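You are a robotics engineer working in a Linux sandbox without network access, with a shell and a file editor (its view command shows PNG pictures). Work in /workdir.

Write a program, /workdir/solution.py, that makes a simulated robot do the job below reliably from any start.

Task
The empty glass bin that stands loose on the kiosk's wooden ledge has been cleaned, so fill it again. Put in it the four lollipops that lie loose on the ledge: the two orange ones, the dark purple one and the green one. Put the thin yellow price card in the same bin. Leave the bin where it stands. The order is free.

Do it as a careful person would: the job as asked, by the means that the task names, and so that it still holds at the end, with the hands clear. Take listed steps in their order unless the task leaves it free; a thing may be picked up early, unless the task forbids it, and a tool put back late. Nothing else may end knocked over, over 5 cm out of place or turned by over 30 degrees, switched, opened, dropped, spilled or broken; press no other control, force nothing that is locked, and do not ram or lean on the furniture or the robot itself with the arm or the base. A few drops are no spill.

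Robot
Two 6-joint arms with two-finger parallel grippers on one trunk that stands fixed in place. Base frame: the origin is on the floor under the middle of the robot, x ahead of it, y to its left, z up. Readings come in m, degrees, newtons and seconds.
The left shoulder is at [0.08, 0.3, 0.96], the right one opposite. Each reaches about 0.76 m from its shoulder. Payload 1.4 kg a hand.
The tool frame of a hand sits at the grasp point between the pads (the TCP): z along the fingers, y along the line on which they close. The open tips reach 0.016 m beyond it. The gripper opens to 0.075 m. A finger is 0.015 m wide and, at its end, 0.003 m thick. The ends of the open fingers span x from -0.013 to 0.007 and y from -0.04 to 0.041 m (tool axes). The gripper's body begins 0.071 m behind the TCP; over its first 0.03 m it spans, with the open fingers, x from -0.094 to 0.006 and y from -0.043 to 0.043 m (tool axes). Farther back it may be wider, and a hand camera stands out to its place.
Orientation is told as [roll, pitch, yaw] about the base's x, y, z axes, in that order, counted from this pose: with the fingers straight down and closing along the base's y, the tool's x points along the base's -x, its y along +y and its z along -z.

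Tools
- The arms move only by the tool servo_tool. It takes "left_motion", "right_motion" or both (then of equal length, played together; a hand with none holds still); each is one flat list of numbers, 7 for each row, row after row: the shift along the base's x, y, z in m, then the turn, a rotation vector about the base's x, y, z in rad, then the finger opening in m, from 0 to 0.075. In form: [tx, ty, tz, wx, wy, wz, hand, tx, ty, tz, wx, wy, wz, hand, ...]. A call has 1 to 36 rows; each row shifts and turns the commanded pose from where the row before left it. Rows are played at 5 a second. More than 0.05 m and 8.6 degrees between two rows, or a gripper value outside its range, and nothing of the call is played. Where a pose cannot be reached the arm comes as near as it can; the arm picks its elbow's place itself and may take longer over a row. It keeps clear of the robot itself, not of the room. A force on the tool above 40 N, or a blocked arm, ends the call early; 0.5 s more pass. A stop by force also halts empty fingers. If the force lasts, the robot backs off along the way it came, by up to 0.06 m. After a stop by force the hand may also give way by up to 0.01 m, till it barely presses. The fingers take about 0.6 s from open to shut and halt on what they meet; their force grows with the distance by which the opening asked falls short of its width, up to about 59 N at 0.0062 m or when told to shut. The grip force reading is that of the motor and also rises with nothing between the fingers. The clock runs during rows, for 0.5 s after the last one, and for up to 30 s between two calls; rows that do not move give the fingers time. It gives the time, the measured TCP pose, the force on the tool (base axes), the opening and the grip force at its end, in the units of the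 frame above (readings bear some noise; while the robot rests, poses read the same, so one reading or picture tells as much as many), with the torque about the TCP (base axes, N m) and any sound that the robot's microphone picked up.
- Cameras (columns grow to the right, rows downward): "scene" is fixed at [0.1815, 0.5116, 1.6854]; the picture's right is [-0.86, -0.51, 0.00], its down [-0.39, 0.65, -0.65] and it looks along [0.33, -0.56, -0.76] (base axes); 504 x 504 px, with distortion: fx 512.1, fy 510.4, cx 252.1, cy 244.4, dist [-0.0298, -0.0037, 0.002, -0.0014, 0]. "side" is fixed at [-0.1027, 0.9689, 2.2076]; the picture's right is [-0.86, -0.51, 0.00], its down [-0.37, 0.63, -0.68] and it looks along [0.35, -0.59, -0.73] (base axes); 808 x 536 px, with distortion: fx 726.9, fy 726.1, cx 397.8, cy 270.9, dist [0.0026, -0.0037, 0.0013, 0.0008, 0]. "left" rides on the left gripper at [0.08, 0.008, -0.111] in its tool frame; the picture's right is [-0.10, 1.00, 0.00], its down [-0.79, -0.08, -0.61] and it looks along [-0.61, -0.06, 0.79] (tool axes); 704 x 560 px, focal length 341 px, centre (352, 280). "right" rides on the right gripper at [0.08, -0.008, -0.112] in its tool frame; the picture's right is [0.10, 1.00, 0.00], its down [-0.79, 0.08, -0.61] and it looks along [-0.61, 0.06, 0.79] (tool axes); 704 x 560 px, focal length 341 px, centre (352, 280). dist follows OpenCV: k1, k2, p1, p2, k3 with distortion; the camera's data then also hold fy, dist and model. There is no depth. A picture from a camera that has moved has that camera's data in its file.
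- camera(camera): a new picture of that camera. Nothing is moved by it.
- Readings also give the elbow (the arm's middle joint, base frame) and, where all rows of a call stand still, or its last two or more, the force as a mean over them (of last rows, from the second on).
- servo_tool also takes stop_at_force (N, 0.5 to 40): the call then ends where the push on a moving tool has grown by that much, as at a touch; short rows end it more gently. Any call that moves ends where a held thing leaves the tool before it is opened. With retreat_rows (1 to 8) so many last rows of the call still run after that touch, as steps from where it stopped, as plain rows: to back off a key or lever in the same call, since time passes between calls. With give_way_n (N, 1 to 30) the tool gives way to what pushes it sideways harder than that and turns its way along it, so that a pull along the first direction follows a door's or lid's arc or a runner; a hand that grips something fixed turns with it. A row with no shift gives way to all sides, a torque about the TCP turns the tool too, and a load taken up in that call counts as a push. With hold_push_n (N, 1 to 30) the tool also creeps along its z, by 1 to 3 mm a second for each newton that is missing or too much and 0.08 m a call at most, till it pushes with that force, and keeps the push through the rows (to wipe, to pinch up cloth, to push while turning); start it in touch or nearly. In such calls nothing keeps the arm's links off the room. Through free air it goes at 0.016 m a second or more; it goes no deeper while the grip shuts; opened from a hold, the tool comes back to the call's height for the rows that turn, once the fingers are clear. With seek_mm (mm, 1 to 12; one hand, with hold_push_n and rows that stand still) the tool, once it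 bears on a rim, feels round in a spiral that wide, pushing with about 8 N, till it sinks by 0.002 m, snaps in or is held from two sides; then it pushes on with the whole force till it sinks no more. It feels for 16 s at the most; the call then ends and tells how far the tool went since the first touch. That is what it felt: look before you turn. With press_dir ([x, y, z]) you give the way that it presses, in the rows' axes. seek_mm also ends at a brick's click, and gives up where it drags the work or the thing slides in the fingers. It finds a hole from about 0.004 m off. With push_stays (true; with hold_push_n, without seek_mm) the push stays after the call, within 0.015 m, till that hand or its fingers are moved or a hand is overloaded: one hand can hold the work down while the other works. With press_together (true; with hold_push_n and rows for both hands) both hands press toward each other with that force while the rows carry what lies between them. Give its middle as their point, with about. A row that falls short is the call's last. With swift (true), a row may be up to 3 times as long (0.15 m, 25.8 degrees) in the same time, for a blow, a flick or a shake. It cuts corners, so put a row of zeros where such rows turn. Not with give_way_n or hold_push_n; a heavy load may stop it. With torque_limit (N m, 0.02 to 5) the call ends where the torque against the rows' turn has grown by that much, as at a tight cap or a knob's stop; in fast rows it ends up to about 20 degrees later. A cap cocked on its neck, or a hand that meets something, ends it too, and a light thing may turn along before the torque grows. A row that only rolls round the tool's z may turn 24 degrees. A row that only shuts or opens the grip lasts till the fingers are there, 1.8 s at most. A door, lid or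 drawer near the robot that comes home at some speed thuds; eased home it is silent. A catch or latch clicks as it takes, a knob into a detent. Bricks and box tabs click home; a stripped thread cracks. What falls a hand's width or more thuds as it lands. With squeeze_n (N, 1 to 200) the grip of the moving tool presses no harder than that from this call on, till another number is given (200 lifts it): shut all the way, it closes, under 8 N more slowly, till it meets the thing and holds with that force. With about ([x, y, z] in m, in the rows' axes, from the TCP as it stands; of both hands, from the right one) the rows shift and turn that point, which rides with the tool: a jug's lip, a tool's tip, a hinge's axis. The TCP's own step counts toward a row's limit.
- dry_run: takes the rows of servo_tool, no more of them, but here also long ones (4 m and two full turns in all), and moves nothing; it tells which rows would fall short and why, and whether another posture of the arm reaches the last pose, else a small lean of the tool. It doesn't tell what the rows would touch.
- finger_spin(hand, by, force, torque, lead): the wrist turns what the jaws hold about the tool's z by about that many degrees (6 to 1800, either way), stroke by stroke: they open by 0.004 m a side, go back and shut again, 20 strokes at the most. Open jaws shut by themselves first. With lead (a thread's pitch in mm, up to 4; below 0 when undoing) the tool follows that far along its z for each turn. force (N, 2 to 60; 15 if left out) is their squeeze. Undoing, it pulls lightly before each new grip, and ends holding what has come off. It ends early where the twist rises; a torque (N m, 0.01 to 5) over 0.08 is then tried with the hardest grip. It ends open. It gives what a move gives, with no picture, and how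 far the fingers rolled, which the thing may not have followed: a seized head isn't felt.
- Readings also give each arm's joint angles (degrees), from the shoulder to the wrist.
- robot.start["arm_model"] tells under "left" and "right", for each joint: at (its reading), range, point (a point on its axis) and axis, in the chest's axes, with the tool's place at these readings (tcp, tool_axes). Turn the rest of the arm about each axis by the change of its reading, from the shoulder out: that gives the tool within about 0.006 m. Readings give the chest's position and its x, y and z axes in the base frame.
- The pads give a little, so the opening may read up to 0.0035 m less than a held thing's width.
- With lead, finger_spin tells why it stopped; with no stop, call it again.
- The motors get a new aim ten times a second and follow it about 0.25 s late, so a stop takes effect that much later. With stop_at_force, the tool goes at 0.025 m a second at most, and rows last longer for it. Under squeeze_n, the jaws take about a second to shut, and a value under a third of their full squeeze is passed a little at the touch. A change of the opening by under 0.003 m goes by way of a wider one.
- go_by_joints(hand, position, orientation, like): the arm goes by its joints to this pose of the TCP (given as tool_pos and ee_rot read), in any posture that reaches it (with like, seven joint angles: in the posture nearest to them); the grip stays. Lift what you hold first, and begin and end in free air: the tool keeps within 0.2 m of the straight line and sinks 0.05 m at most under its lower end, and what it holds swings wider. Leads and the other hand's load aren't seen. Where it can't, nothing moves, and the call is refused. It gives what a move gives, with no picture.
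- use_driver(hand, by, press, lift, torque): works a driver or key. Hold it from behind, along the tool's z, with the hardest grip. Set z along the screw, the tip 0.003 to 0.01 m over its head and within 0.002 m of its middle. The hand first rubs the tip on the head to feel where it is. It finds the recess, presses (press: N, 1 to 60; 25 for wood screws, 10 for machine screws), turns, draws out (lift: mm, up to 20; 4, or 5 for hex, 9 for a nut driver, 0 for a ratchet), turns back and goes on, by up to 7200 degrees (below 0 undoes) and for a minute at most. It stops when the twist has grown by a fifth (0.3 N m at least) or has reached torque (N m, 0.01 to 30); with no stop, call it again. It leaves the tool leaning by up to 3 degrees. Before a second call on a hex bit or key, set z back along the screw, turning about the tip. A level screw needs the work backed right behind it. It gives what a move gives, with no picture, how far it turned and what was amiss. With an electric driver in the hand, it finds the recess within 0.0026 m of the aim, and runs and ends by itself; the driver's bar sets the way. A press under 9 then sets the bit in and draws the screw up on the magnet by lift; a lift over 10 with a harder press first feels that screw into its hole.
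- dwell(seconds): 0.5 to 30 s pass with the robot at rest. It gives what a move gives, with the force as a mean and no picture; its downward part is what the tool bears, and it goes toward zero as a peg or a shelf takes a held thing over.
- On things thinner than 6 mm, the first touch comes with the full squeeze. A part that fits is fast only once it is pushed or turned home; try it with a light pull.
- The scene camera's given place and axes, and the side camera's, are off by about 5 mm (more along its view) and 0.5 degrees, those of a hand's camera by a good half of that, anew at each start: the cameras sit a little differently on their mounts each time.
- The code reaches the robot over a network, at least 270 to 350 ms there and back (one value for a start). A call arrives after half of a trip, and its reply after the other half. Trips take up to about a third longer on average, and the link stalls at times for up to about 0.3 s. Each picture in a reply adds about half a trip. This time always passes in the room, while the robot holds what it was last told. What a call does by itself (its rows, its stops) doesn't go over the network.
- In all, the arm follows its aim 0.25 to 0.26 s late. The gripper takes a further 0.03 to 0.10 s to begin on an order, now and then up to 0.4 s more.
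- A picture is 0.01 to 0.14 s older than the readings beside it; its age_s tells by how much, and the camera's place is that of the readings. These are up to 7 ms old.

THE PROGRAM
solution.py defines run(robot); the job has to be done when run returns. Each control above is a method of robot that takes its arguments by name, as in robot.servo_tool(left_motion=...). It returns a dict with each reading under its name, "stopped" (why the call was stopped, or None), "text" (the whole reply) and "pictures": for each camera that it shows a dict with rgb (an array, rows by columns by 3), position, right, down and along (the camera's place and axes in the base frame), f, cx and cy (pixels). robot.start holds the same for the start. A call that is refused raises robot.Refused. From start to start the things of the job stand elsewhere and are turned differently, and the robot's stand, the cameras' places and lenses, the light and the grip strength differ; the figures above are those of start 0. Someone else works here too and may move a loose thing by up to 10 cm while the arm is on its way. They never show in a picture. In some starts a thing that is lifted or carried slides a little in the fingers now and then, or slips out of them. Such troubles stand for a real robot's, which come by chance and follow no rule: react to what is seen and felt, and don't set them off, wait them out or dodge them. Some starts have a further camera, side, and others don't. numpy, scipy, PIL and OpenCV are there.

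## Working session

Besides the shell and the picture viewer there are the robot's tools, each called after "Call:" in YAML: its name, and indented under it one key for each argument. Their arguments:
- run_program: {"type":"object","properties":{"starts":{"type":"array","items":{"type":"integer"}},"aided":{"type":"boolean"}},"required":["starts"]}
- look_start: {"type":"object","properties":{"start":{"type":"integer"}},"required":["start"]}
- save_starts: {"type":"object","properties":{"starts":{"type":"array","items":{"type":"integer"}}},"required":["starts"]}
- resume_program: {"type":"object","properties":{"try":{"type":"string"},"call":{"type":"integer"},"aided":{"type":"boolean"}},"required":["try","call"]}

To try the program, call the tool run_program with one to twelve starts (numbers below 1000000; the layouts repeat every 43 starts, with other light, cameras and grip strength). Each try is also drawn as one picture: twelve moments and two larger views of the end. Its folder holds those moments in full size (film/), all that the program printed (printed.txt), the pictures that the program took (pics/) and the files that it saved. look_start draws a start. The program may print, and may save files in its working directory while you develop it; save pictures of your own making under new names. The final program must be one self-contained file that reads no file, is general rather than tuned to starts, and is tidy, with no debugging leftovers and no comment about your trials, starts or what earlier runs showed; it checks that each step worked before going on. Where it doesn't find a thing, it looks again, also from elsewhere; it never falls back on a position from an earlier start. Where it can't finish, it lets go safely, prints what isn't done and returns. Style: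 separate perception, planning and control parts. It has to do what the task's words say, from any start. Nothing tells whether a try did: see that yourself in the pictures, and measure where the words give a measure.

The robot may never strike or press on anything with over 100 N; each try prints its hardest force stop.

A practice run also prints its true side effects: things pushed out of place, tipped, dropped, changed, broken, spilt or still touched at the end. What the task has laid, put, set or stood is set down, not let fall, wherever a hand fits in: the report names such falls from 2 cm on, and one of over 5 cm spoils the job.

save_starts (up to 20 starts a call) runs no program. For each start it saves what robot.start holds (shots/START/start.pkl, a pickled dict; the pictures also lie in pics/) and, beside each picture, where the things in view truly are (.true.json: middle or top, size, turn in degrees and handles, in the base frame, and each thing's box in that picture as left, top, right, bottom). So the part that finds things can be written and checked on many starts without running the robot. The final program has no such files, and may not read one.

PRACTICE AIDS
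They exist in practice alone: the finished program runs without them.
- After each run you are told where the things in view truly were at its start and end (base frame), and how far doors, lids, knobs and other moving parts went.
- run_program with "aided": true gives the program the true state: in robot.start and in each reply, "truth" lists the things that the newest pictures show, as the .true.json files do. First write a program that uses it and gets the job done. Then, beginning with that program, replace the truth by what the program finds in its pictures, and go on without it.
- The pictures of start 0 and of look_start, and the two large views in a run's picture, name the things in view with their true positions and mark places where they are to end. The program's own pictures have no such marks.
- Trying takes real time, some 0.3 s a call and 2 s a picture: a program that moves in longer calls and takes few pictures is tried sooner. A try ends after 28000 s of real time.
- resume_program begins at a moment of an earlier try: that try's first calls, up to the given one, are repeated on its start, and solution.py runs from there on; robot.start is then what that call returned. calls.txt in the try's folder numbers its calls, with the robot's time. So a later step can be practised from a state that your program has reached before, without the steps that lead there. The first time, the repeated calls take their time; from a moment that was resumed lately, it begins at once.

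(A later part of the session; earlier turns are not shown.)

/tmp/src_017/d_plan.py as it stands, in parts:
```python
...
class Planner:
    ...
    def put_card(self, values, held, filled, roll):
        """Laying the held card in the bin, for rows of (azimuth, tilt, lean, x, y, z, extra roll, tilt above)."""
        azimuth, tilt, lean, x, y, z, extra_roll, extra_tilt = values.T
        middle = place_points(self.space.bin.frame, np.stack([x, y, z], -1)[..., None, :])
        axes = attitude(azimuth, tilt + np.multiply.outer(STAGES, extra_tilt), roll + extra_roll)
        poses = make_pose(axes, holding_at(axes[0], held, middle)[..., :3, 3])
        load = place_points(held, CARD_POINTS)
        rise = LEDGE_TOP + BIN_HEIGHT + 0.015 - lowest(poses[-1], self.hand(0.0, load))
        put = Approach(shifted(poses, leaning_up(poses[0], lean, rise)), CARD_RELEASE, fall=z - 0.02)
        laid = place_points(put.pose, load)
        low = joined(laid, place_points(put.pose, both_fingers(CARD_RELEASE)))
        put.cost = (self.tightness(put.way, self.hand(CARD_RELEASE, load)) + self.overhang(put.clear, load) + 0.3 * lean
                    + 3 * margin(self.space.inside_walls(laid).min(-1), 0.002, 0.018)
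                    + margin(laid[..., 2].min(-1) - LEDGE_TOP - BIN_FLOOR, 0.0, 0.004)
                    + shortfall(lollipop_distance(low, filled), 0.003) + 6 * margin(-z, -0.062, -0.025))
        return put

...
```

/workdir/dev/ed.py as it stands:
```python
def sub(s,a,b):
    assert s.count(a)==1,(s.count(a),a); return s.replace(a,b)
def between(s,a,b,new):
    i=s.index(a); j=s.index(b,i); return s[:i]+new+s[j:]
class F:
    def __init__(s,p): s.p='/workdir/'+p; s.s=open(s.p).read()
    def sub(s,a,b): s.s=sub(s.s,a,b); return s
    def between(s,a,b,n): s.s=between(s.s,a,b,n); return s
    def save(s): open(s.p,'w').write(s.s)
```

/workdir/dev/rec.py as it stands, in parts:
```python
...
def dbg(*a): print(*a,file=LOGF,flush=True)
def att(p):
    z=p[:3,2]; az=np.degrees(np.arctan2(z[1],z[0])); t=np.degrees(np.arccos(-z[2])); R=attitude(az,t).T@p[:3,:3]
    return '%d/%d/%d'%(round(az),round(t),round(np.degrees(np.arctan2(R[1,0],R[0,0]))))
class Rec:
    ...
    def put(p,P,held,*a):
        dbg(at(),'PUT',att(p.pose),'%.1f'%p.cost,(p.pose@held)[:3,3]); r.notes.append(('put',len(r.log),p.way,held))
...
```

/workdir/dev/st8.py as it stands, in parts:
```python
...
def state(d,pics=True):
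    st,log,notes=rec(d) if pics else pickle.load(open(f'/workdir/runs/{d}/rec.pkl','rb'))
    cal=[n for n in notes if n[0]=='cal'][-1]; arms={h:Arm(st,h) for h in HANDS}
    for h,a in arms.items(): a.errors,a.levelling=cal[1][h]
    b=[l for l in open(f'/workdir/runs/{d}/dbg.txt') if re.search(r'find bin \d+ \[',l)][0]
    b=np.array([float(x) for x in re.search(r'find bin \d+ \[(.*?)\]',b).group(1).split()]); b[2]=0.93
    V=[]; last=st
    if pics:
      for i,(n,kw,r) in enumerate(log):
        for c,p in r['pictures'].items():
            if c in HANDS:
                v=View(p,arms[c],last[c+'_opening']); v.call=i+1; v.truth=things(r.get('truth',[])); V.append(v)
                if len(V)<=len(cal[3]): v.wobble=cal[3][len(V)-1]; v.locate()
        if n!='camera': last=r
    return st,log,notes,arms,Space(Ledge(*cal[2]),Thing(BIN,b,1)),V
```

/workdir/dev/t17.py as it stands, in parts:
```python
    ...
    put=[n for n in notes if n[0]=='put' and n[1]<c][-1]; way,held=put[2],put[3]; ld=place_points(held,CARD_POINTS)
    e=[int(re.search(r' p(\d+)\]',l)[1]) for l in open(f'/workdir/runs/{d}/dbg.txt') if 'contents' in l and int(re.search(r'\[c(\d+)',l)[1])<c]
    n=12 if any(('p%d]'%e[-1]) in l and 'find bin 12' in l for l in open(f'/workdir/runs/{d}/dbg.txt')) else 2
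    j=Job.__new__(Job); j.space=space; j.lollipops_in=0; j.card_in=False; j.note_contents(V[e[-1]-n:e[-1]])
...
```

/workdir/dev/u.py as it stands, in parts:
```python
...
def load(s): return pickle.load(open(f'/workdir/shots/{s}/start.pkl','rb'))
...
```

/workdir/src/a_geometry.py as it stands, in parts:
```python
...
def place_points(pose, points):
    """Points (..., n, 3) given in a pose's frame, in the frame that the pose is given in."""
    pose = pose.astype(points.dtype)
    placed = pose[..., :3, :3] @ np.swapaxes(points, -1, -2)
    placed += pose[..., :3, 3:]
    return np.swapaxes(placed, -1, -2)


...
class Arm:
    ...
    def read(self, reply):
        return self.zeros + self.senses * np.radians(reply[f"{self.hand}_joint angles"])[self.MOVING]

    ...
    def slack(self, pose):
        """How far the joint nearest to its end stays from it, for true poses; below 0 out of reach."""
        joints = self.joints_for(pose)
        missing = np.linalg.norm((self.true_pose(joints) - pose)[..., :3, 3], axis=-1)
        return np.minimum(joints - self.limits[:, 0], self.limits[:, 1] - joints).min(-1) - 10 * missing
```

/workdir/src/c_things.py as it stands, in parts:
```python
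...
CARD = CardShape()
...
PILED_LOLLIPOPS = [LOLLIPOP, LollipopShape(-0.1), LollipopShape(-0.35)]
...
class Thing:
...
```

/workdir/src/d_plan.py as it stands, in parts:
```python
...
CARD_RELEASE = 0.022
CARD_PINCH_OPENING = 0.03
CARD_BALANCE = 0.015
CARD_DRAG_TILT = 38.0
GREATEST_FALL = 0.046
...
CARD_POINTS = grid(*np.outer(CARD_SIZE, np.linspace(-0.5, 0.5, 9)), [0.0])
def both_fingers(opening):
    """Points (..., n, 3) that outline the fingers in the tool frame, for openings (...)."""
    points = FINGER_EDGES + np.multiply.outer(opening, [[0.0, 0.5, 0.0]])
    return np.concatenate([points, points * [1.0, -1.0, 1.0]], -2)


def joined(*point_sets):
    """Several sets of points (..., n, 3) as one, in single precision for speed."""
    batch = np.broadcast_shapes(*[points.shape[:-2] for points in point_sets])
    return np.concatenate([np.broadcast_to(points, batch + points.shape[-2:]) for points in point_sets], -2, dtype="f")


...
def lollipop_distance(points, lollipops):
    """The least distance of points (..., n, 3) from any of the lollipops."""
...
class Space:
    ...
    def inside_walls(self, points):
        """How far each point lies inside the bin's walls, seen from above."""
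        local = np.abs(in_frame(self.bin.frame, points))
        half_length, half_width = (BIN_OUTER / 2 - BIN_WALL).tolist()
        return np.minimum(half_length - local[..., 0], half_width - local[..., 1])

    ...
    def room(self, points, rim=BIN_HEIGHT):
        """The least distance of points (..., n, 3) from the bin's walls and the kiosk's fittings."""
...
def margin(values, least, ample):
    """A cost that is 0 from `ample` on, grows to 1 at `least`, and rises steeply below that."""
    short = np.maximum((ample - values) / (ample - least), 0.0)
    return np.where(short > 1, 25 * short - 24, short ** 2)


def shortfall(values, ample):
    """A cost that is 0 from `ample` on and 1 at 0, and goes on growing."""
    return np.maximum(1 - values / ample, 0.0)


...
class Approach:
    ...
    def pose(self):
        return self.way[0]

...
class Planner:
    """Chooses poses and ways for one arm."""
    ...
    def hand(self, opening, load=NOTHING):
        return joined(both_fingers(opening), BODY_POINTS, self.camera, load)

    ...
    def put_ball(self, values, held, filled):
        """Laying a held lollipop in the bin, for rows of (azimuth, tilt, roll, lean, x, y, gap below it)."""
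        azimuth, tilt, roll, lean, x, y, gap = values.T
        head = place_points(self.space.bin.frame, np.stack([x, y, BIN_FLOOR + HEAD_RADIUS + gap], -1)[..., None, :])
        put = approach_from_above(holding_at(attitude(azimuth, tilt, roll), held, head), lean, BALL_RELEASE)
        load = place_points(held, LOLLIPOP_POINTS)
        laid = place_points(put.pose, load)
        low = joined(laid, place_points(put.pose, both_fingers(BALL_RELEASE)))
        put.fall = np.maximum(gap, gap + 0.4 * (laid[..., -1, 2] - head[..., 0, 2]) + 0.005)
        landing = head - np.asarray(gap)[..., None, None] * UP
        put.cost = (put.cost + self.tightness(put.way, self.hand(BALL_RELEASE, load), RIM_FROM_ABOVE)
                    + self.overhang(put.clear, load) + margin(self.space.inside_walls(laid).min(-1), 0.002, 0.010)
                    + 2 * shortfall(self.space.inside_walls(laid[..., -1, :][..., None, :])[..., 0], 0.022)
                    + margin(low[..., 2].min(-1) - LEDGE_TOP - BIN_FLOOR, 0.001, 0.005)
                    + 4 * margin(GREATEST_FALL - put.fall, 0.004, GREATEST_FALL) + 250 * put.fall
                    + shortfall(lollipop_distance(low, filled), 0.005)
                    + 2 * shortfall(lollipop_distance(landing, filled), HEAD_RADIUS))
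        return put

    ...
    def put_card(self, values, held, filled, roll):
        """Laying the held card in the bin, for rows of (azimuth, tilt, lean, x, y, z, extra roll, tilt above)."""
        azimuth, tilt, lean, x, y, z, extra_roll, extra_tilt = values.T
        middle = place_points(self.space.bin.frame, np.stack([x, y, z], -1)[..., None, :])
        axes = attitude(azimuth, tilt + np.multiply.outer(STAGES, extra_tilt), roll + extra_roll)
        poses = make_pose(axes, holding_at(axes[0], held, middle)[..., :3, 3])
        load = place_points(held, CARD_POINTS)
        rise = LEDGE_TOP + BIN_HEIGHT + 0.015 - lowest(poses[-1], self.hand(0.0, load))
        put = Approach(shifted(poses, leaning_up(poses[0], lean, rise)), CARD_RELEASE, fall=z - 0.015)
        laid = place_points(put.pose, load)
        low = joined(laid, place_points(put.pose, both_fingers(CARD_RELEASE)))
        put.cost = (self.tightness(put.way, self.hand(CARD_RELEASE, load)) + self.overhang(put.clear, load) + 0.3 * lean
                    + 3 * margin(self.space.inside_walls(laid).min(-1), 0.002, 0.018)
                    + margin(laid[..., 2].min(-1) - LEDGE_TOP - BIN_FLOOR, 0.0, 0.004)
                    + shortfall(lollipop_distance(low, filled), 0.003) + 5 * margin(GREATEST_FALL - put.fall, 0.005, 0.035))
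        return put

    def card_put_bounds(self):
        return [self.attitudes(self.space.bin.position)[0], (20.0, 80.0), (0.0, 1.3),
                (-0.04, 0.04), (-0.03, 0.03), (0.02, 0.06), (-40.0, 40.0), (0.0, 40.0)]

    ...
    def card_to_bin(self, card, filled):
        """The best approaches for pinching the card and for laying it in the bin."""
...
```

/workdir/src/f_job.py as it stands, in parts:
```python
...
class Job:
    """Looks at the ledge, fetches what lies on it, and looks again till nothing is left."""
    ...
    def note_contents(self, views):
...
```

```bash
cd /workdir/dev; python - <<'E'
from ed import *
d=F('src/d_plan.py')
d.sub("CARD_PINCH_OPENING = 0.03\n","CARD_PINCH_OPENING = 0.036\n")
d.sub("fall=z - 0.015)","fall=z - 0.02)")
d.sub('''        laid = place_points(put.pose, load)
        low = joined(laid, place_points(put.pose, both_fingers(CARD_RELEASE)))
''','''        laid = place_points(put.pose, load)
        low = place_points(put.way[:3], joined(load, both_fingers(CARD_RELEASE)))
''')
d.sub("+ shortfall(lollipop_distance(low, filled), 0.003) + 5 * margin(GREATEST_FALL - put.fall, 0.005, 0.035))",
      "+ 2 * margin(lollipop_distance(low, filled).min(0), 0.002, 0.008)\n                    + 5 * margin(GREATEST_FALL - put.fall, 0.004, 0.04))")
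d.sub("(0.02, 0.06), (-40.0, 40.0), (0.0, 40.0)]","(0.02, 0.065), (-40.0, 40.0), (0.0, 40.0)]")
d.save()
E
cat > p10.py <<'E'
from st8 import *
import os
for d in sys.argv[1:]:
    cf=f'/tmp/cp_{d}.pkl'
    st,log,notes,arms,space,V=state(d,not os.path.exists(cf)); L=open(f'/workdir/runs/{d}/dbg.txt').read().split('\n')
    k=[i for i,l in enumerate(L) if ' CARD ' in l][0]; card=Thing(CARD,np.array([float(x) for x in re.search(r'right \[(.*?)\]',L[k])[1].split()]),1)
    if not os.path.exists(cf):
        e=[int(re.search(r' p(\d+)\]',l)[1]) for l in L[:k] if 'contents' in l][-1]; n=12 if any(('p%d]'%e) in l and 'find bin 12' in l for l in L) else 2
        j=Job.__new__(Job); j.space=space; j.lollipops_in=0; j.card_in=False; j.note_contents(V[e-n:e])
        pickle.dump([(PILED_LOLLIPOPS.index(t.shape),t.place) for t in j.filled],open(cf,'wb'))
    filled=[Thing(PILED_LOLLIPOPS[i],p,1) for i,p in pickle.load(open(cf,'rb'))]
    P=Planner(arms['right'],space); t0=time.time(); t,p=P.card_to_bin(card,filled); t0=time.time()-t0; held=np.linalg.inv(t.pose)@card.frame; ld=place_points(held,CARD_POINTS); laid=place_points(p.pose,ld); sp=space
    print(d,att(t.pose),'%.1f'%t.cost,'|',att(p.pose),'%.1f'%p.cost,'z %.0f low %.0f incl %.0f room %.0f walls %.0f slack %.0f'%(1e3*(laid[:,2].mean()-0.93),1e3*(laid[:,2].min()-0.93),np.degrees(np.arccos(abs(p.pose[2,1]))),1e3*sp.room(place_points(p.way,P.hand(CARD_RELEASE,ld))).min(),1e3*sp.inside_walls(laid).min(),np.degrees(arms['right'].slack(p.way).min())),'lol',(1e3*lollipop_distance(place_points(p.way[:3],ld),filled)).round(),'%.0fs'%t0,flush=True)
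E
export OMP_NUM_THREADS=1; R=($(cd ../runs; ls -d 024_* 023_*)); (python p10.py ${R[@]:0:7} > /tmp/a.txt 2>&1 &) ; python p10.py ${R[@]:7} > /tmp/b.txt 2>&1; sleep 5; cat /tmp/a.txt /tmp/b.txt
```

```text
Traceback (most recent call last):
  File "/workdir/dev/p10.py", line 10, in <module>
    pickle.dump([(PILED_LOLLIPOPS.index(t.shape),t.place) for t in j.filled],open(cf,'wb'))
                  ~~~~~~~~~~~~~~~~~~~~~^^^^^^^^^
  File "<string>", line 15, in __eq__
ValueError: The truth value of an array with more than one element is ambiguous. Use a.any() or a.all()
```

```bash
cd /workdir; ls; ls src dev runs | head -100; wc -l src/*.py; cat build.sh
```

```text
build.sh
dev
pics
runs
shots
solution.py
src
start0
v
dev:
b1.py
b2.py
ba1.py
ba2.py
ba3.py
base.py
c1.py
c2.py
c3.py
c4.py
c5.py
c6.py
c7.py
c8.py
cache.py
e1.py
e2.py
e3.py
ed.py
errfit.py
fr.py
g1.py
g2.py
g3.py
gt.pkl
h1.py
k1.py
k2.py
k3.py
k4.py
k5.py
kin.py
m.py
mkres.py
p1.py
p10.py
p2.py
p3.py
p4.py
p5.py
p6.py
p7.py
p8.py
p9.py
plotmap.py
r1.py
rb.py
rec.py
sfm.py
sfm2.py
sfm3.pkl
sfm3.py
st8.py
summ.py
summ2.py
t1.py
t10.py
t11.py
t12.pkl
t12.py
t12_0.pkl
t12_1.pkl
t13.py
t14.py
t15.py
t16.py
t17.py
t18.py
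t19.py
t2.py
t20.py
t3.py
t4.py
t5.py
t6.py
t7.py
t8.py
t9.py
u.py
x1.py
x2.py
x3.py

runs:
004_start1
005_start0
005_start13
005_start2
005_start8
006_start0
006_start10
006_start12
006_start2
006_start22
006_start25
006_start26
006_start3
006_start4
006_start5
  200 src/a_geometry.py
  184 src/b_views.py
  323 src/c_things.py
  409 src/d_plan.py
  163 src/e_control.py
  291 src/f_job.py
 1570 total
#!/bin/bash
cd /workdir; cat src/*.py dev/rec.py "$@" > solution.py; python -m py_compile solution.py; rm -rf __pycache__
```

```bash
cd /workdir; cat src/d_plan.py
```

```text
# ======================================================================================
# Planning
# ======================================================================================

TRAVEL_HEIGHT = LEDGE_TOP + 0.095
PAD_CORNER = np.array([0.006, 0.0, 0.016])
INTO_PAD = np.array([-1.0, 0.0, -1.0])
FULL_BITE = 0.009
BALL_RELEASE = 0.036
CARD_RELEASE = 0.022
CARD_PINCH_OPENING = 0.036
CARD_BALANCE = 0.015
CARD_DRAG_TILT = 38.0
GREATEST_FALL = 0.046
RIM_FROM_ABOVE = BIN_HEIGHT - 0.005
HOPELESS = 150.0
NOTHING = np.zeros((0, 3))
STAGES = np.array([0.0, 0.15, 0.35, 0.65, 1.0])
EASY_SLACK = np.radians([8.0, 8.0, 16.0, 8.0, 8.0, 8.0])
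LINE_OF_SIGHT = unit(np.array([-0.2, 0.0, 1.0]))


def box_points(*ranges):
    return grid(*[np.linspace(low, high, 3) for low, high in ranges])


FINGER_EDGES = np.vstack([np.linspace(FINGER[a], FINGER[b], count)
                          for a, b, count in [(0, 4, 12), (2, 5, 12), (1, 7, 10), (3, 8, 14), (5, 8, 8)]])
BODY_POINTS = np.vstack([box_points((-0.094, 0.007), (-0.045, 0.045), (-0.101, -0.071))] + [
    0.04 * heading(np.arange(6) * np.pi / 3) + [-0.044, 0.0, z] for z in (-0.13, -0.19)])
BRACKET_POINTS = grid(np.linspace(0.01, 0.07, 7), [-0.016, 0.016], [-0.116])
CAMERA_POINTS = np.vstack([0.010 * heading(np.arange(12) * np.pi / 6) + [0.0, 0.0, z] for z in (0.0, -0.025)])
LOLLIPOP_POINTS = np.vstack([HEAD_RADIUS * unit(grid(*[[-1.0, 0.0, 1.0]] * 3)),
                             np.outer(np.linspace(0.02, STICK_LENGTH + 0.002, 8), STICK_AXIS)])
CARD_POINTS = grid(*np.outer(CARD_SIZE, np.linspace(-0.5, 0.5, 9)), [0.0])


def both_fingers(opening):
    """Points (..., n, 3) that outline the fingers in the tool frame, for openings (...)."""
    points = FINGER_EDGES + np.multiply.outer(opening, [[0.0, 0.5, 0.0]])
    return np.concatenate([points, points * [1.0, -1.0, 1.0]], -2)


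def joined(*point_sets):
    """Several sets of points (..., n, 3) as one, in single precision for speed."""
    batch = np.broadcast_shapes(*[points.shape[:-2] for points in point_sets])
    return np.concatenate([np.broadcast_to(points, batch + points.shape[-2:]) for points in point_sets], -2, dtype="f")


def corner_distance(first, second):
    """The distance from a corner, given how far a point lies beyond each of its two faces."""
    return np.sqrt(np.maximum(first, 0) ** 2 + np.maximum(second, 0) ** 2) + np.minimum(np.maximum(first, second), 0)


def stick_radius(along):
    """A lollipop's thickness along its stick: the wrapper's collar comes first."""
    return np.where(along < 0.029, 0.005, 0.002)


def stick_from_fingers(pose, frame, narrowest, widest):
    """The least distance of a lollipop's stick from what the fingers sweep between two openings."""
    along = np.linspace(0.017, STICK_LENGTH, 24)
    x, y, z = np.moveaxis(in_frame(pose, place_points(frame, np.outer(along, STICK_AXIS))), -1, 0)
    behind_tip = FINGERTIP[2] - z
    beside = np.maximum(np.maximum(-behind_tip, x - 0.007), -0.68 * (x + 0.005) - 0.74 * behind_tip)
    across = np.maximum(narrowest[..., None] / 2 - np.abs(y), np.abs(y) - widest[..., None] / 2 - 0.003 - behind_tip / 3)
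    return (corner_distance(beside, across) - stick_radius(along)).min(-1)


def lollipop_distance(points, lollipops):
    """The least distance of points (..., n, 3) from any of the lollipops."""
    least = np.ones(points.shape[:-2])
    for thing in lollipops:
        x, y, z = np.moveaxis(in_frame(thing.frame @ thing.shape.sloping, points), -1, 0)
        aside = y ** 2 + z ** 2
        head = np.sqrt((x ** 2 + aside).min(-1)) - HEAD_RADIUS
        stick = np.sqrt(((x - np.clip(x, 0.0, STICK_LENGTH)) ** 2 + aside).min(-1)) - 0.003
        least = np.minimum(least, np.minimum(head, stick))
    return least


class Space:
    """The kiosk and the bin, as what a hand must keep clear of."""

    FITTINGS = np.array([
        [(0.005, 0.30), (-0.40, 0.004), (-0.02, 0.074)],   # the wafer cartons
        [(0.030, 0.40), (-0.40, -0.075), (0.00, 0.600)],   # the right glass tower
        [(0.020, 0.40), (0.660, 1.100), (0.00, 0.600)],    # the left glass tower
        [(0.030, 0.20), (0.510, 0.700), (-0.02, 0.008)],   # keys and papers
        [(0.212, 0.50), (-0.40, 1.100), (-0.10, 0.022)],   # goods behind the ledge
        [(0.214, 0.50), (-0.40, 1.100), (0.116, 0.134)],   # the glass shelf
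        [(0.240, 0.50), (-0.40, 1.100), (0.116, 0.600)]])  # goods on the shelf
    FAR = 0.03

    def __init__(self, ledge, bin_):
        self.ledge, self.bin = ledge, bin_
        self.boxes = np.float32(self.FITTINGS + np.array([ledge.front, ledge.right_end, LEDGE_TOP])[:, None])

    def over_ledge(self, points, clutter=0.0):
        """The least distance of points (..., n, 3) from the ledge's board and a layer of clutter on it."""
        return corner_distance(np.abs(points[..., 0] - float(self.ledge.front + LEDGE_DEPTH / 2)) - LEDGE_DEPTH / 2,
                               np.maximum(points[..., 2] - LEDGE_TOP - clutter,
                                          LEDGE_TOP - LEDGE_THICKNESS - points[..., 2])).min(-1)

    def inside_walls(self, points):
        """How far each point lies inside the bin's walls, seen from above."""
        local = np.abs(in_frame(self.bin.frame, points))
        half_length, half_width = (BIN_OUTER / 2 - BIN_WALL).tolist()
        return np.minimum(half_length - local[..., 0], half_width - local[..., 1])

    def inside(self, things):
        return [thing for thing in things if self.inside_walls(thing.position[None])[0] > 0]

    def outside(self, things):
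        return [thing for thing in things if self.inside_walls(thing.position[None])[0] <= 0]

    def room(self, points, rim=BIN_HEIGHT):
        """The least distance of points (..., n, 3) from the bin's walls and the kiosk's fittings."""
        sideways = np.abs(self.inside_walls(points) + BIN_WALL / 2) - BIN_WALL / 2
        least = np.minimum(corner_distance(sideways, points[..., 2] - LEDGE_TOP - rim).min(-1), self.FAR)
        axes = np.ascontiguousarray(np.moveaxis(points, -1, 0))
        spans = [(values.min() - self.FAR, values.max() + self.FAR) for values in axes]
        for box in self.boxes:
            if all(low < most and high > fewest for (low, high), (fewest, most) in zip(box, spans)):
                gaps = [np.maximum(low - values, values - high) for values, (low, high) in zip(axes, box)]
                least = np.minimum(least, np.maximum(np.maximum(gaps[0], gaps[1]), gaps[2]).min(-1))
        return least


def margin(values, least, ample):
    """A cost that is 0 from `ample` on, grows to 1 at `least`, and rises steeply below that."""
    short = np.maximum((ample - values) / (ample - least), 0.0)
    return np.where(short > 1, 25 * short - 24, short ** 2)


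def shortfall(values, ample):
    """A cost that is 0 from `ample` on and 1 at 0, and goes on growing."""
    return np.maximum(1 - values / ample, 0.0)


def evolve(cost, bounds, rounds=28, brood=300):
    """The values within bounds (n, 2) with the least cost, and that cost."""
    random = np.random.default_rng(0)
    low, high = np.transpose(bounds)
    values = random.uniform(low, high, (6 * brood, len(low)))
    costs = cost(values)
    for spread in np.geomspace(0.22, 0.02, rounds):
        best = np.argsort(costs)[:brood // 6]
        parents = values[random.choice(best, (2, brood))]
        children = np.where(random.random(parents[0].shape) < 0.1, parents[1], parents[0])
        children += spread * (high - low) * random.normal(size=children.shape) * (random.random(children.shape) < 0.5)
        values = np.vstack([values[best], np.clip(children, low, high)])
        costs = np.concatenate([costs[best], cost(values[len(best):])])
    return values[costs.argmin()], costs.min()


@dataclass
class Approach:
    """A way (steps, ..., 4, 4) between a pose at a thing, which comes first, and one in free air."""
    way: np.ndarray
    opening: np.ndarray
    cost: np.ndarray = 0.0
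    fall: np.ndarray = 0.0

    @property
    def pose(self):
        return self.way[0]

    @property
    def clear(self):
        return self.way[-1]


def leaning_up(pose, lean, rise):
    """Shifts (steps, ..., 3) up from a pose, that lean by so much toward the hand's back."""
    back = -unit(pose[..., :3, 2] * [1.0, 1.0, 0.0])
    return np.multiply.outer(STAGES, np.asarray(rise)[..., None] * (UP + np.asarray(lean)[..., None] * back))


def approach_from_above(pose, lean, opening):
    return Approach(shifted(pose, leaning_up(pose, lean, TRAVEL_HEIGHT - pose[..., 2, 3])), opening, 0.3 * lean)


def holding_at(axes, held, middle):
    """The pose with these axes that brings the middle of a held thing to a point (..., 1, 3)."""
    return make_pose(axes, (middle - held[..., None, :3, 3] @ np.swapaxes(axes, -1, -2))[..., 0, :])


def lowest(pose, points):
    return place_points(pose, points)[..., 2].min(-1)


class Planner:
    """Chooses poses and ways for one arm."""

    def __init__(self, arm, space):
        self.arm, self.space = arm, space
        self.camera = np.vstack([place_points(arm.mount, CAMERA_POINTS), BRACKET_POINTS])

    def bearing(self, point):
        """The azimuth of a point from the arm's base, in degrees."""
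        return np.degrees(np.arctan2(*(point - self.arm.base)[1::-1]))

    def attitudes(self, point):
        """Bounds for azimuth, tilt, roll and lean at a point."""
        return [self.bearing(point) + np.array([-80.0, 80.0]), (10.0, 75.0), (-60.0, 60.0), (0.0, 1.3)]

    def hand(self, opening, load=NOTHING):
        return joined(both_fingers(opening), BODY_POINTS, self.camera, load)

    def tightness(self, way, points, rim=BIN_HEIGHT):
        """The cost for the joints, the camera and the points, of poses (steps, ..., 4, 4)."""
        return (2 * margin(self.arm.slack(way).min(0), np.radians(3), np.radians(15))
                + 4 * margin(self.space.room(place_points(way, points), rim).min(0), 0.004, 0.016)
                + 2 * margin(self.space.over_ledge(place_points(way, self.camera)).min(0), 0.003, 0.015))

    def overhang(self, poses, load):
        """The cost of holding a load where it would miss the ledge if it slipped."""
        if not load.size:
            return 0.0
        middle = place_points(poses, load.mean(-2, keepdims=True))
        return 1.5 * shortfall(middle[..., 0, 0] - self.space.ledge.front, 0.025)

    def crowding(self, poses, opening, load):
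        """The cost of poses (..., 4, 4) that should be well away from everything."""
        points = place_points(poses, self.hand(opening, load))
        room = np.minimum(self.space.room(points), self.space.over_ledge(points, 2 * HEAD_RADIUS))
        return margin(room, 0.008, 0.022) + self.overhang(poses, load)

    def route(self, start, goal, opening, load):
        """Poses through which the hand gets from one pose in free air to another."""
        first, last = self.arm.joints_for(np.array([start, goal]))
        low = np.min([first, last, self.arm.limits[:, 0] + EASY_SLACK], 0)
        high = np.max([first, last, self.arm.limits[:, 1] - EASY_SLACK], 0)

        def corners(values):
            """Two bends, each given as a share of the way and a shift."""
            bends = np.moveaxis(values.reshape(-1, 2, 4), 1, 0)
            poses = shifted(self.arm.true_pose(first + bends[..., :1] * (last - first)), bends[..., 1:])
            return np.array(np.broadcast_arrays(first, *np.clip(self.arm.joints_for(poses), low, high), last))

        def cost(values):
            bends = corners(values)
            poses = self.arm.true_pose(np.concatenate(np.linspace(bends[:-1], bends[1:], 11, axis=1)))
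            steps = np.linalg.norm(np.diff(place_points(poses, self.camera[:1])[..., 0, :], axis=0), axis=-1)
            steps = np.maximum(steps, np.linalg.norm(np.diff(poses[..., :3, 3], axis=0), axis=-1))
            costs = self.crowding(poses, opening, load)
            return costs.max(0) + (steps * (4 + 10 * (costs[1:] + costs[:-1]))).sum(0)

        direct = self.crowding(self.arm.true_pose(np.linspace(first, last, 40)), opening, load)
        if direct.max() <= max(direct[0], direct[-1], 0.2):
            return goal
        shifts = [(-0.18, 0.05), (-0.08, 0.08), (-0.02, 0.08)]
        best = evolve(cost, [(0.0, 0.5), *shifts, (0.5, 1.0), *shifts], rounds=10, brood=48)[0]
        return self.arm.true_pose(corners(best)[1:, 0])

    def viewpoint(self, target, rolls, load):
        """A pose in free air from which the hand's camera looks down on a point, as steeply as it can."""
        def looking(values):
            azimuth, tilt, roll, distance = values.T
            axes = attitude(azimuth, tilt, roll)
            sight = axes @ LINE_OF_SIGHT
            pose = make_pose(axes, target - distance[..., None] * sight - axes @ self.arm.mount[:3, 3])
            height = lowest(pose, self.hand(WIDE_OPEN, load)) - LEDGE_TOP - BIN_HEIGHT
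            bend = self.arm.joints_for(pose)[..., 2]
            return pose, (0.4 * margin(self.arm.slack(pose), np.radians(6), np.radians(15))
                          + 0.4 * margin(bend, np.radians(24), np.radians(36)) + margin(height, 0.01, 0.025)
                          + self.crowding(pose, WIDE_OPEN, load) + 3 * sight[..., 2] + 8 * distance)

        bounds = [self.bearing(target) + np.array([-40.0, 40.0]), (5.0, 85.0), rolls, (0.19, 0.36)]
        return looking(evolve(lambda values: looking(values)[1], bounds, rounds=10, brood=100)[0])[0]

    def take_ball(self, values, lollipop, others):
        """Taking a lollipop by its head, for rows of (azimuth, tilt, roll, lean, opening).

        The head goes as far onto the pads as the ledge lets the fingers sink.
        """
        azimuth, tilt, roll, lean, opening = values.T
        axes = attitude(azimuth, tilt, roll)
        at_corner, inward = make_pose(axes, lollipop.position - axes @ PAD_CORNER), axes @ INTO_PAD
        bite = np.minimum((lowest(at_corner, both_fingers(opening)) - LEDGE_TOP - 0.0005) / inward[..., 2], FULL_BITE)
        take = approach_from_above(shifted(at_corner, -bite[..., None] * inward), lean, opening)
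        descent = stick_from_fingers(take.way[:3], lollipop.frame, opening, opening).min(0)
        closing = stick_from_fingers(take.pose, lollipop.frame, np.asarray(2 * HEAD_RADIUS), opening)
        neighbours = lollipop_distance(place_points(take.way[:3], self.hand(opening)), others).min(0)
        take.cost = (take.cost + self.tightness(take.way, self.hand(opening)) + tilt / 60
                     + self.overhang(take.clear, np.zeros((1, 3))) + 4 * margin(bite, 0.004, FULL_BITE)
                     + 3 * margin(descent, 0.001, 0.006) + 5 * margin(closing, -0.004, 0.003)
                     + 1.5 * margin(opening, 0.037, 0.052) + 1.5 * shortfall(neighbours, 0.004))
        return take

    def put_ball(self, values, held, filled):
        """Laying a held lollipop in the bin, for rows of (azimuth, tilt, roll, lean, x, y, gap below it)."""
        azimuth, tilt, roll, lean, x, y, gap = values.T
        head = place_points(self.space.bin.frame, np.stack([x, y, BIN_FLOOR + HEAD_RADIUS + gap], -1)[..., None, :])
        put = approach_from_above(holding_at(attitude(azimuth, tilt, roll), held, head), lean, BALL_RELEASE)
        load = place_points(held, LOLLIPOP_POINTS)
        laid = place_points(put.pose, load)
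        low = joined(laid, place_points(put.pose, both_fingers(BALL_RELEASE)))
        put.fall = np.maximum(gap, gap + 0.4 * (laid[..., -1, 2] - head[..., 0, 2]) + 0.005)
        landing = head - np.asarray(gap)[..., None, None] * UP
        put.cost = (put.cost + self.tightness(put.way, self.hand(BALL_RELEASE, load), RIM_FROM_ABOVE)
                    + self.overhang(put.clear, load) + margin(self.space.inside_walls(laid).min(-1), 0.002, 0.010)
                    + 2 * shortfall(self.space.inside_walls(laid[..., -1, :][..., None, :])[..., 0], 0.022)
                    + margin(low[..., 2].min(-1) - LEDGE_TOP - BIN_FLOOR, 0.001, 0.005)
                    + 4 * margin(GREATEST_FALL - put.fall, 0.004, GREATEST_FALL) + 250 * put.fall
                    + shortfall(lollipop_distance(low, filled), 0.005)
                    + 2 * shortfall(lollipop_distance(landing, filled), HEAD_RADIUS))
        return put

    def bin_bounds(self):
        free = BIN_OUTER / 2 - BIN_WALL - HEAD_RADIUS
        return self.attitudes(self.space.bin.position) + [(-free[0], free[0]), (-free[1], free[1]), (0.0, 0.04)]

    def lollipop_to_bin(self, lollipop, others, filled):
        """The best approaches for taking a lollipop and for laying it in the bin."""
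        def both(values):
            take = self.take_ball(values[..., :5], lollipop, others)
            return take, self.put_ball(values[..., 5:], np.linalg.inv(take.pose) @ lollipop.frame, filled)

        bounds = self.attitudes(lollipop.position) + [(0.038, 0.052)] + self.bin_bounds()
        return both(evolve(lambda values: sum(step.cost for step in both(values)), bounds)[0])

    def lollipop_into_bin(self, held, filled):
        """The best approach for laying a held lollipop in the bin."""
        return self.put_ball(evolve(lambda values: self.put_ball(values, held, filled).cost, self.bin_bounds())[0], held, filled)

    def press_on_card(self, values, card):
        """Sliding the card to the edge, for rows of (azimuth, tilt, lean, x and y on the card, shift along y).

        Only steep fingertips take the card along, and they must stay over the ledge.
        """
        azimuth, tilt, lean, x, y, aside = values.T
        axes, front = attitude(azimuth, tilt), self.space.ledge.front
        spot = place_points(card.frame, np.stack([x, y, np.zeros_like(x)], -1)[..., None, :])[..., 0, :]
        pose = make_pose(axes, spot - axes @ [FINGERTIP[0], 0.0, FINGERTIP[2]])
        pose = shifted(pose, (card.position[2] - lowest(pose, both_fingers(0.0)))[..., None] * UP)
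        wanted = card.position[0] - front - CARD_BALANCE
        pull = np.clip(spot[..., 0] - front - 0.014, 0.0, wanted)
        slide = np.multiply.outer(STAGES, np.stack([-pull, aside, np.zeros_like(x)], -1))
        down, up = (approach_from_above(at, lean, 0.0) for at in (pose, shifted(pose, slide[-1])))
        swept = place_points(shifted(card.frame, slide[1:]), CARD_POINTS)
        down.cost = (down.cost + self.tightness(np.concatenate([down.way, shifted(pose, slide), up.way]), self.hand(0.0))
                     + 3 * margin(self.space.room(swept).min(0), -0.002, 0.025) + 15 * np.abs(aside)
                     + 3 * margin(-tilt, -CARD_DRAG_TILT, 12 - CARD_DRAG_TILT)
                     + 8 * (1 - pull / wanted) + margin(spot[..., 0] - pull - front, 0.014, 0.03) + 10 * np.hypot(x, y))
        return down, up

    def card_to_edge(self, card):
        """The best approaches for the start and the end of the card's slide."""
        azimuths, tilts, _, leans = self.attitudes(card.position)
        bounds = [azimuths, tilts, leans, *np.outer(CARD_SIZE / 2 - 0.012, [-1, 1]), (-0.12, 0.12)]
        return self.press_on_card(evolve(lambda values: self.press_on_card(values, card)[0].cost, bounds, 20, 150)[0], card)

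    def take_card(self, values, card, roll):
        """Pinching the card where it juts out, for rows of (azimuth, x and y of the fingertips)."""
        azimuth, x, y = values.T
        axes = attitude(azimuth, 90.0, roll)
        tips = np.stack([x, y, np.full_like(x, card.position[2] + 0.002)], -1)
        pose = make_pose(axes, tips - FINGERTIP[2] * axes[..., 2])
        take = Approach(shifted(pose, np.multiply.outer(STAGES, -0.055 * axes[..., 2])), CARD_PINCH_OPENING)
        pad = np.abs(in_frame(card.frame, place_points(pose, grid([-0.005, 0.006], [0.0], [0.014, 0.004]))))
        inset = (CARD_SIZE / 2 - pad[..., :2]).min(-1).mean(-1)
        raised = shifted(take.way[::4], (TRAVEL_HEIGHT - LEDGE_TOP) * UP)
        take.cost = (self.tightness(np.concatenate([take.way[::2], raised]), self.hand(take.opening))
                     + 3 * margin(self.space.over_ledge(place_points(pose, self.hand(take.opening))), 0.002, 0.006)
                     + 6 * margin(inset, 0.002, 0.016))
        return take

    def put_card(self, values, held, filled, roll):
        """Laying the held card in the bin, for rows of (azimuth, tilt, lean, x, y, z, extra roll, tilt above)."""
        azimuth, tilt, lean, x, y, z, extra_roll, extra_tilt = values.T
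        middle = place_points(self.space.bin.frame, np.stack([x, y, z], -1)[..., None, :])
        axes = attitude(azimuth, tilt + np.multiply.outer(STAGES, extra_tilt), roll + extra_roll)
        poses = make_pose(axes, holding_at(axes[0], held, middle)[..., :3, 3])
        load = place_points(held, CARD_POINTS)
        rise = LEDGE_TOP + BIN_HEIGHT + 0.015 - lowest(poses[-1], self.hand(0.0, load))
        put = Approach(shifted(poses, leaning_up(poses[0], lean, rise)), CARD_RELEASE, fall=z - 0.02)
        laid = place_points(put.pose, load)
        low = place_points(put.way[:3], joined(load, both_fingers(CARD_RELEASE)))
        put.cost = (self.tightness(put.way, self.hand(CARD_RELEASE, load)) + self.overhang(put.clear, load) + 0.3 * lean
                    + 3 * margin(self.space.inside_walls(laid).min(-1), 0.002, 0.018)
                    + margin(laid[..., 2].min(-1) - LEDGE_TOP - BIN_FLOOR, 0.0, 0.004)
                    + 2 * margin(lollipop_distance(low, filled).min(0), 0.002, 0.008)
                    + 5 * margin(GREATEST_FALL - put.fall, 0.004, 0.04))
        return put

    def card_put_bounds(self):
        return [self.attitudes(self.space.bin.position)[0], (20.0, 80.0), (0.0, 1.3),
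                (-0.04, 0.04), (-0.03, 0.03), (0.02, 0.065), (-40.0, 40.0), (0.0, 40.0)]

    def card_into_bin(self, held, filled, roll):
        """The best approach for laying the held card in the bin."""
        best = evolve(lambda values: self.put_card(values, held, filled, roll).cost, self.card_put_bounds())[0]
        return self.put_card(best, held, filled, roll)

    def card_to_bin(self, card, filled):
        """The best approaches for pinching the card and for laying it in the bin."""
        def both(values, roll):
            take = self.take_card(values[..., :3], card, roll)
            return take, self.put_card(values[..., 3:], np.linalg.inv(take.pose) @ card.frame, filled, roll)

        bounds = [(-50.0, 50.0), self.space.ledge.front + np.array([-0.02, 0.0]),
                  card.position[1] + np.array([-0.05, 0.05])] + self.card_put_bounds()
        plans = [both(evolve(lambda values: sum(step.cost for step in both(values, roll)), bounds)[0], roll)
                 for roll in (-90.0, 90.0)]
        return min(plans, key=lambda plan: sum(step.cost for step in plan))
```

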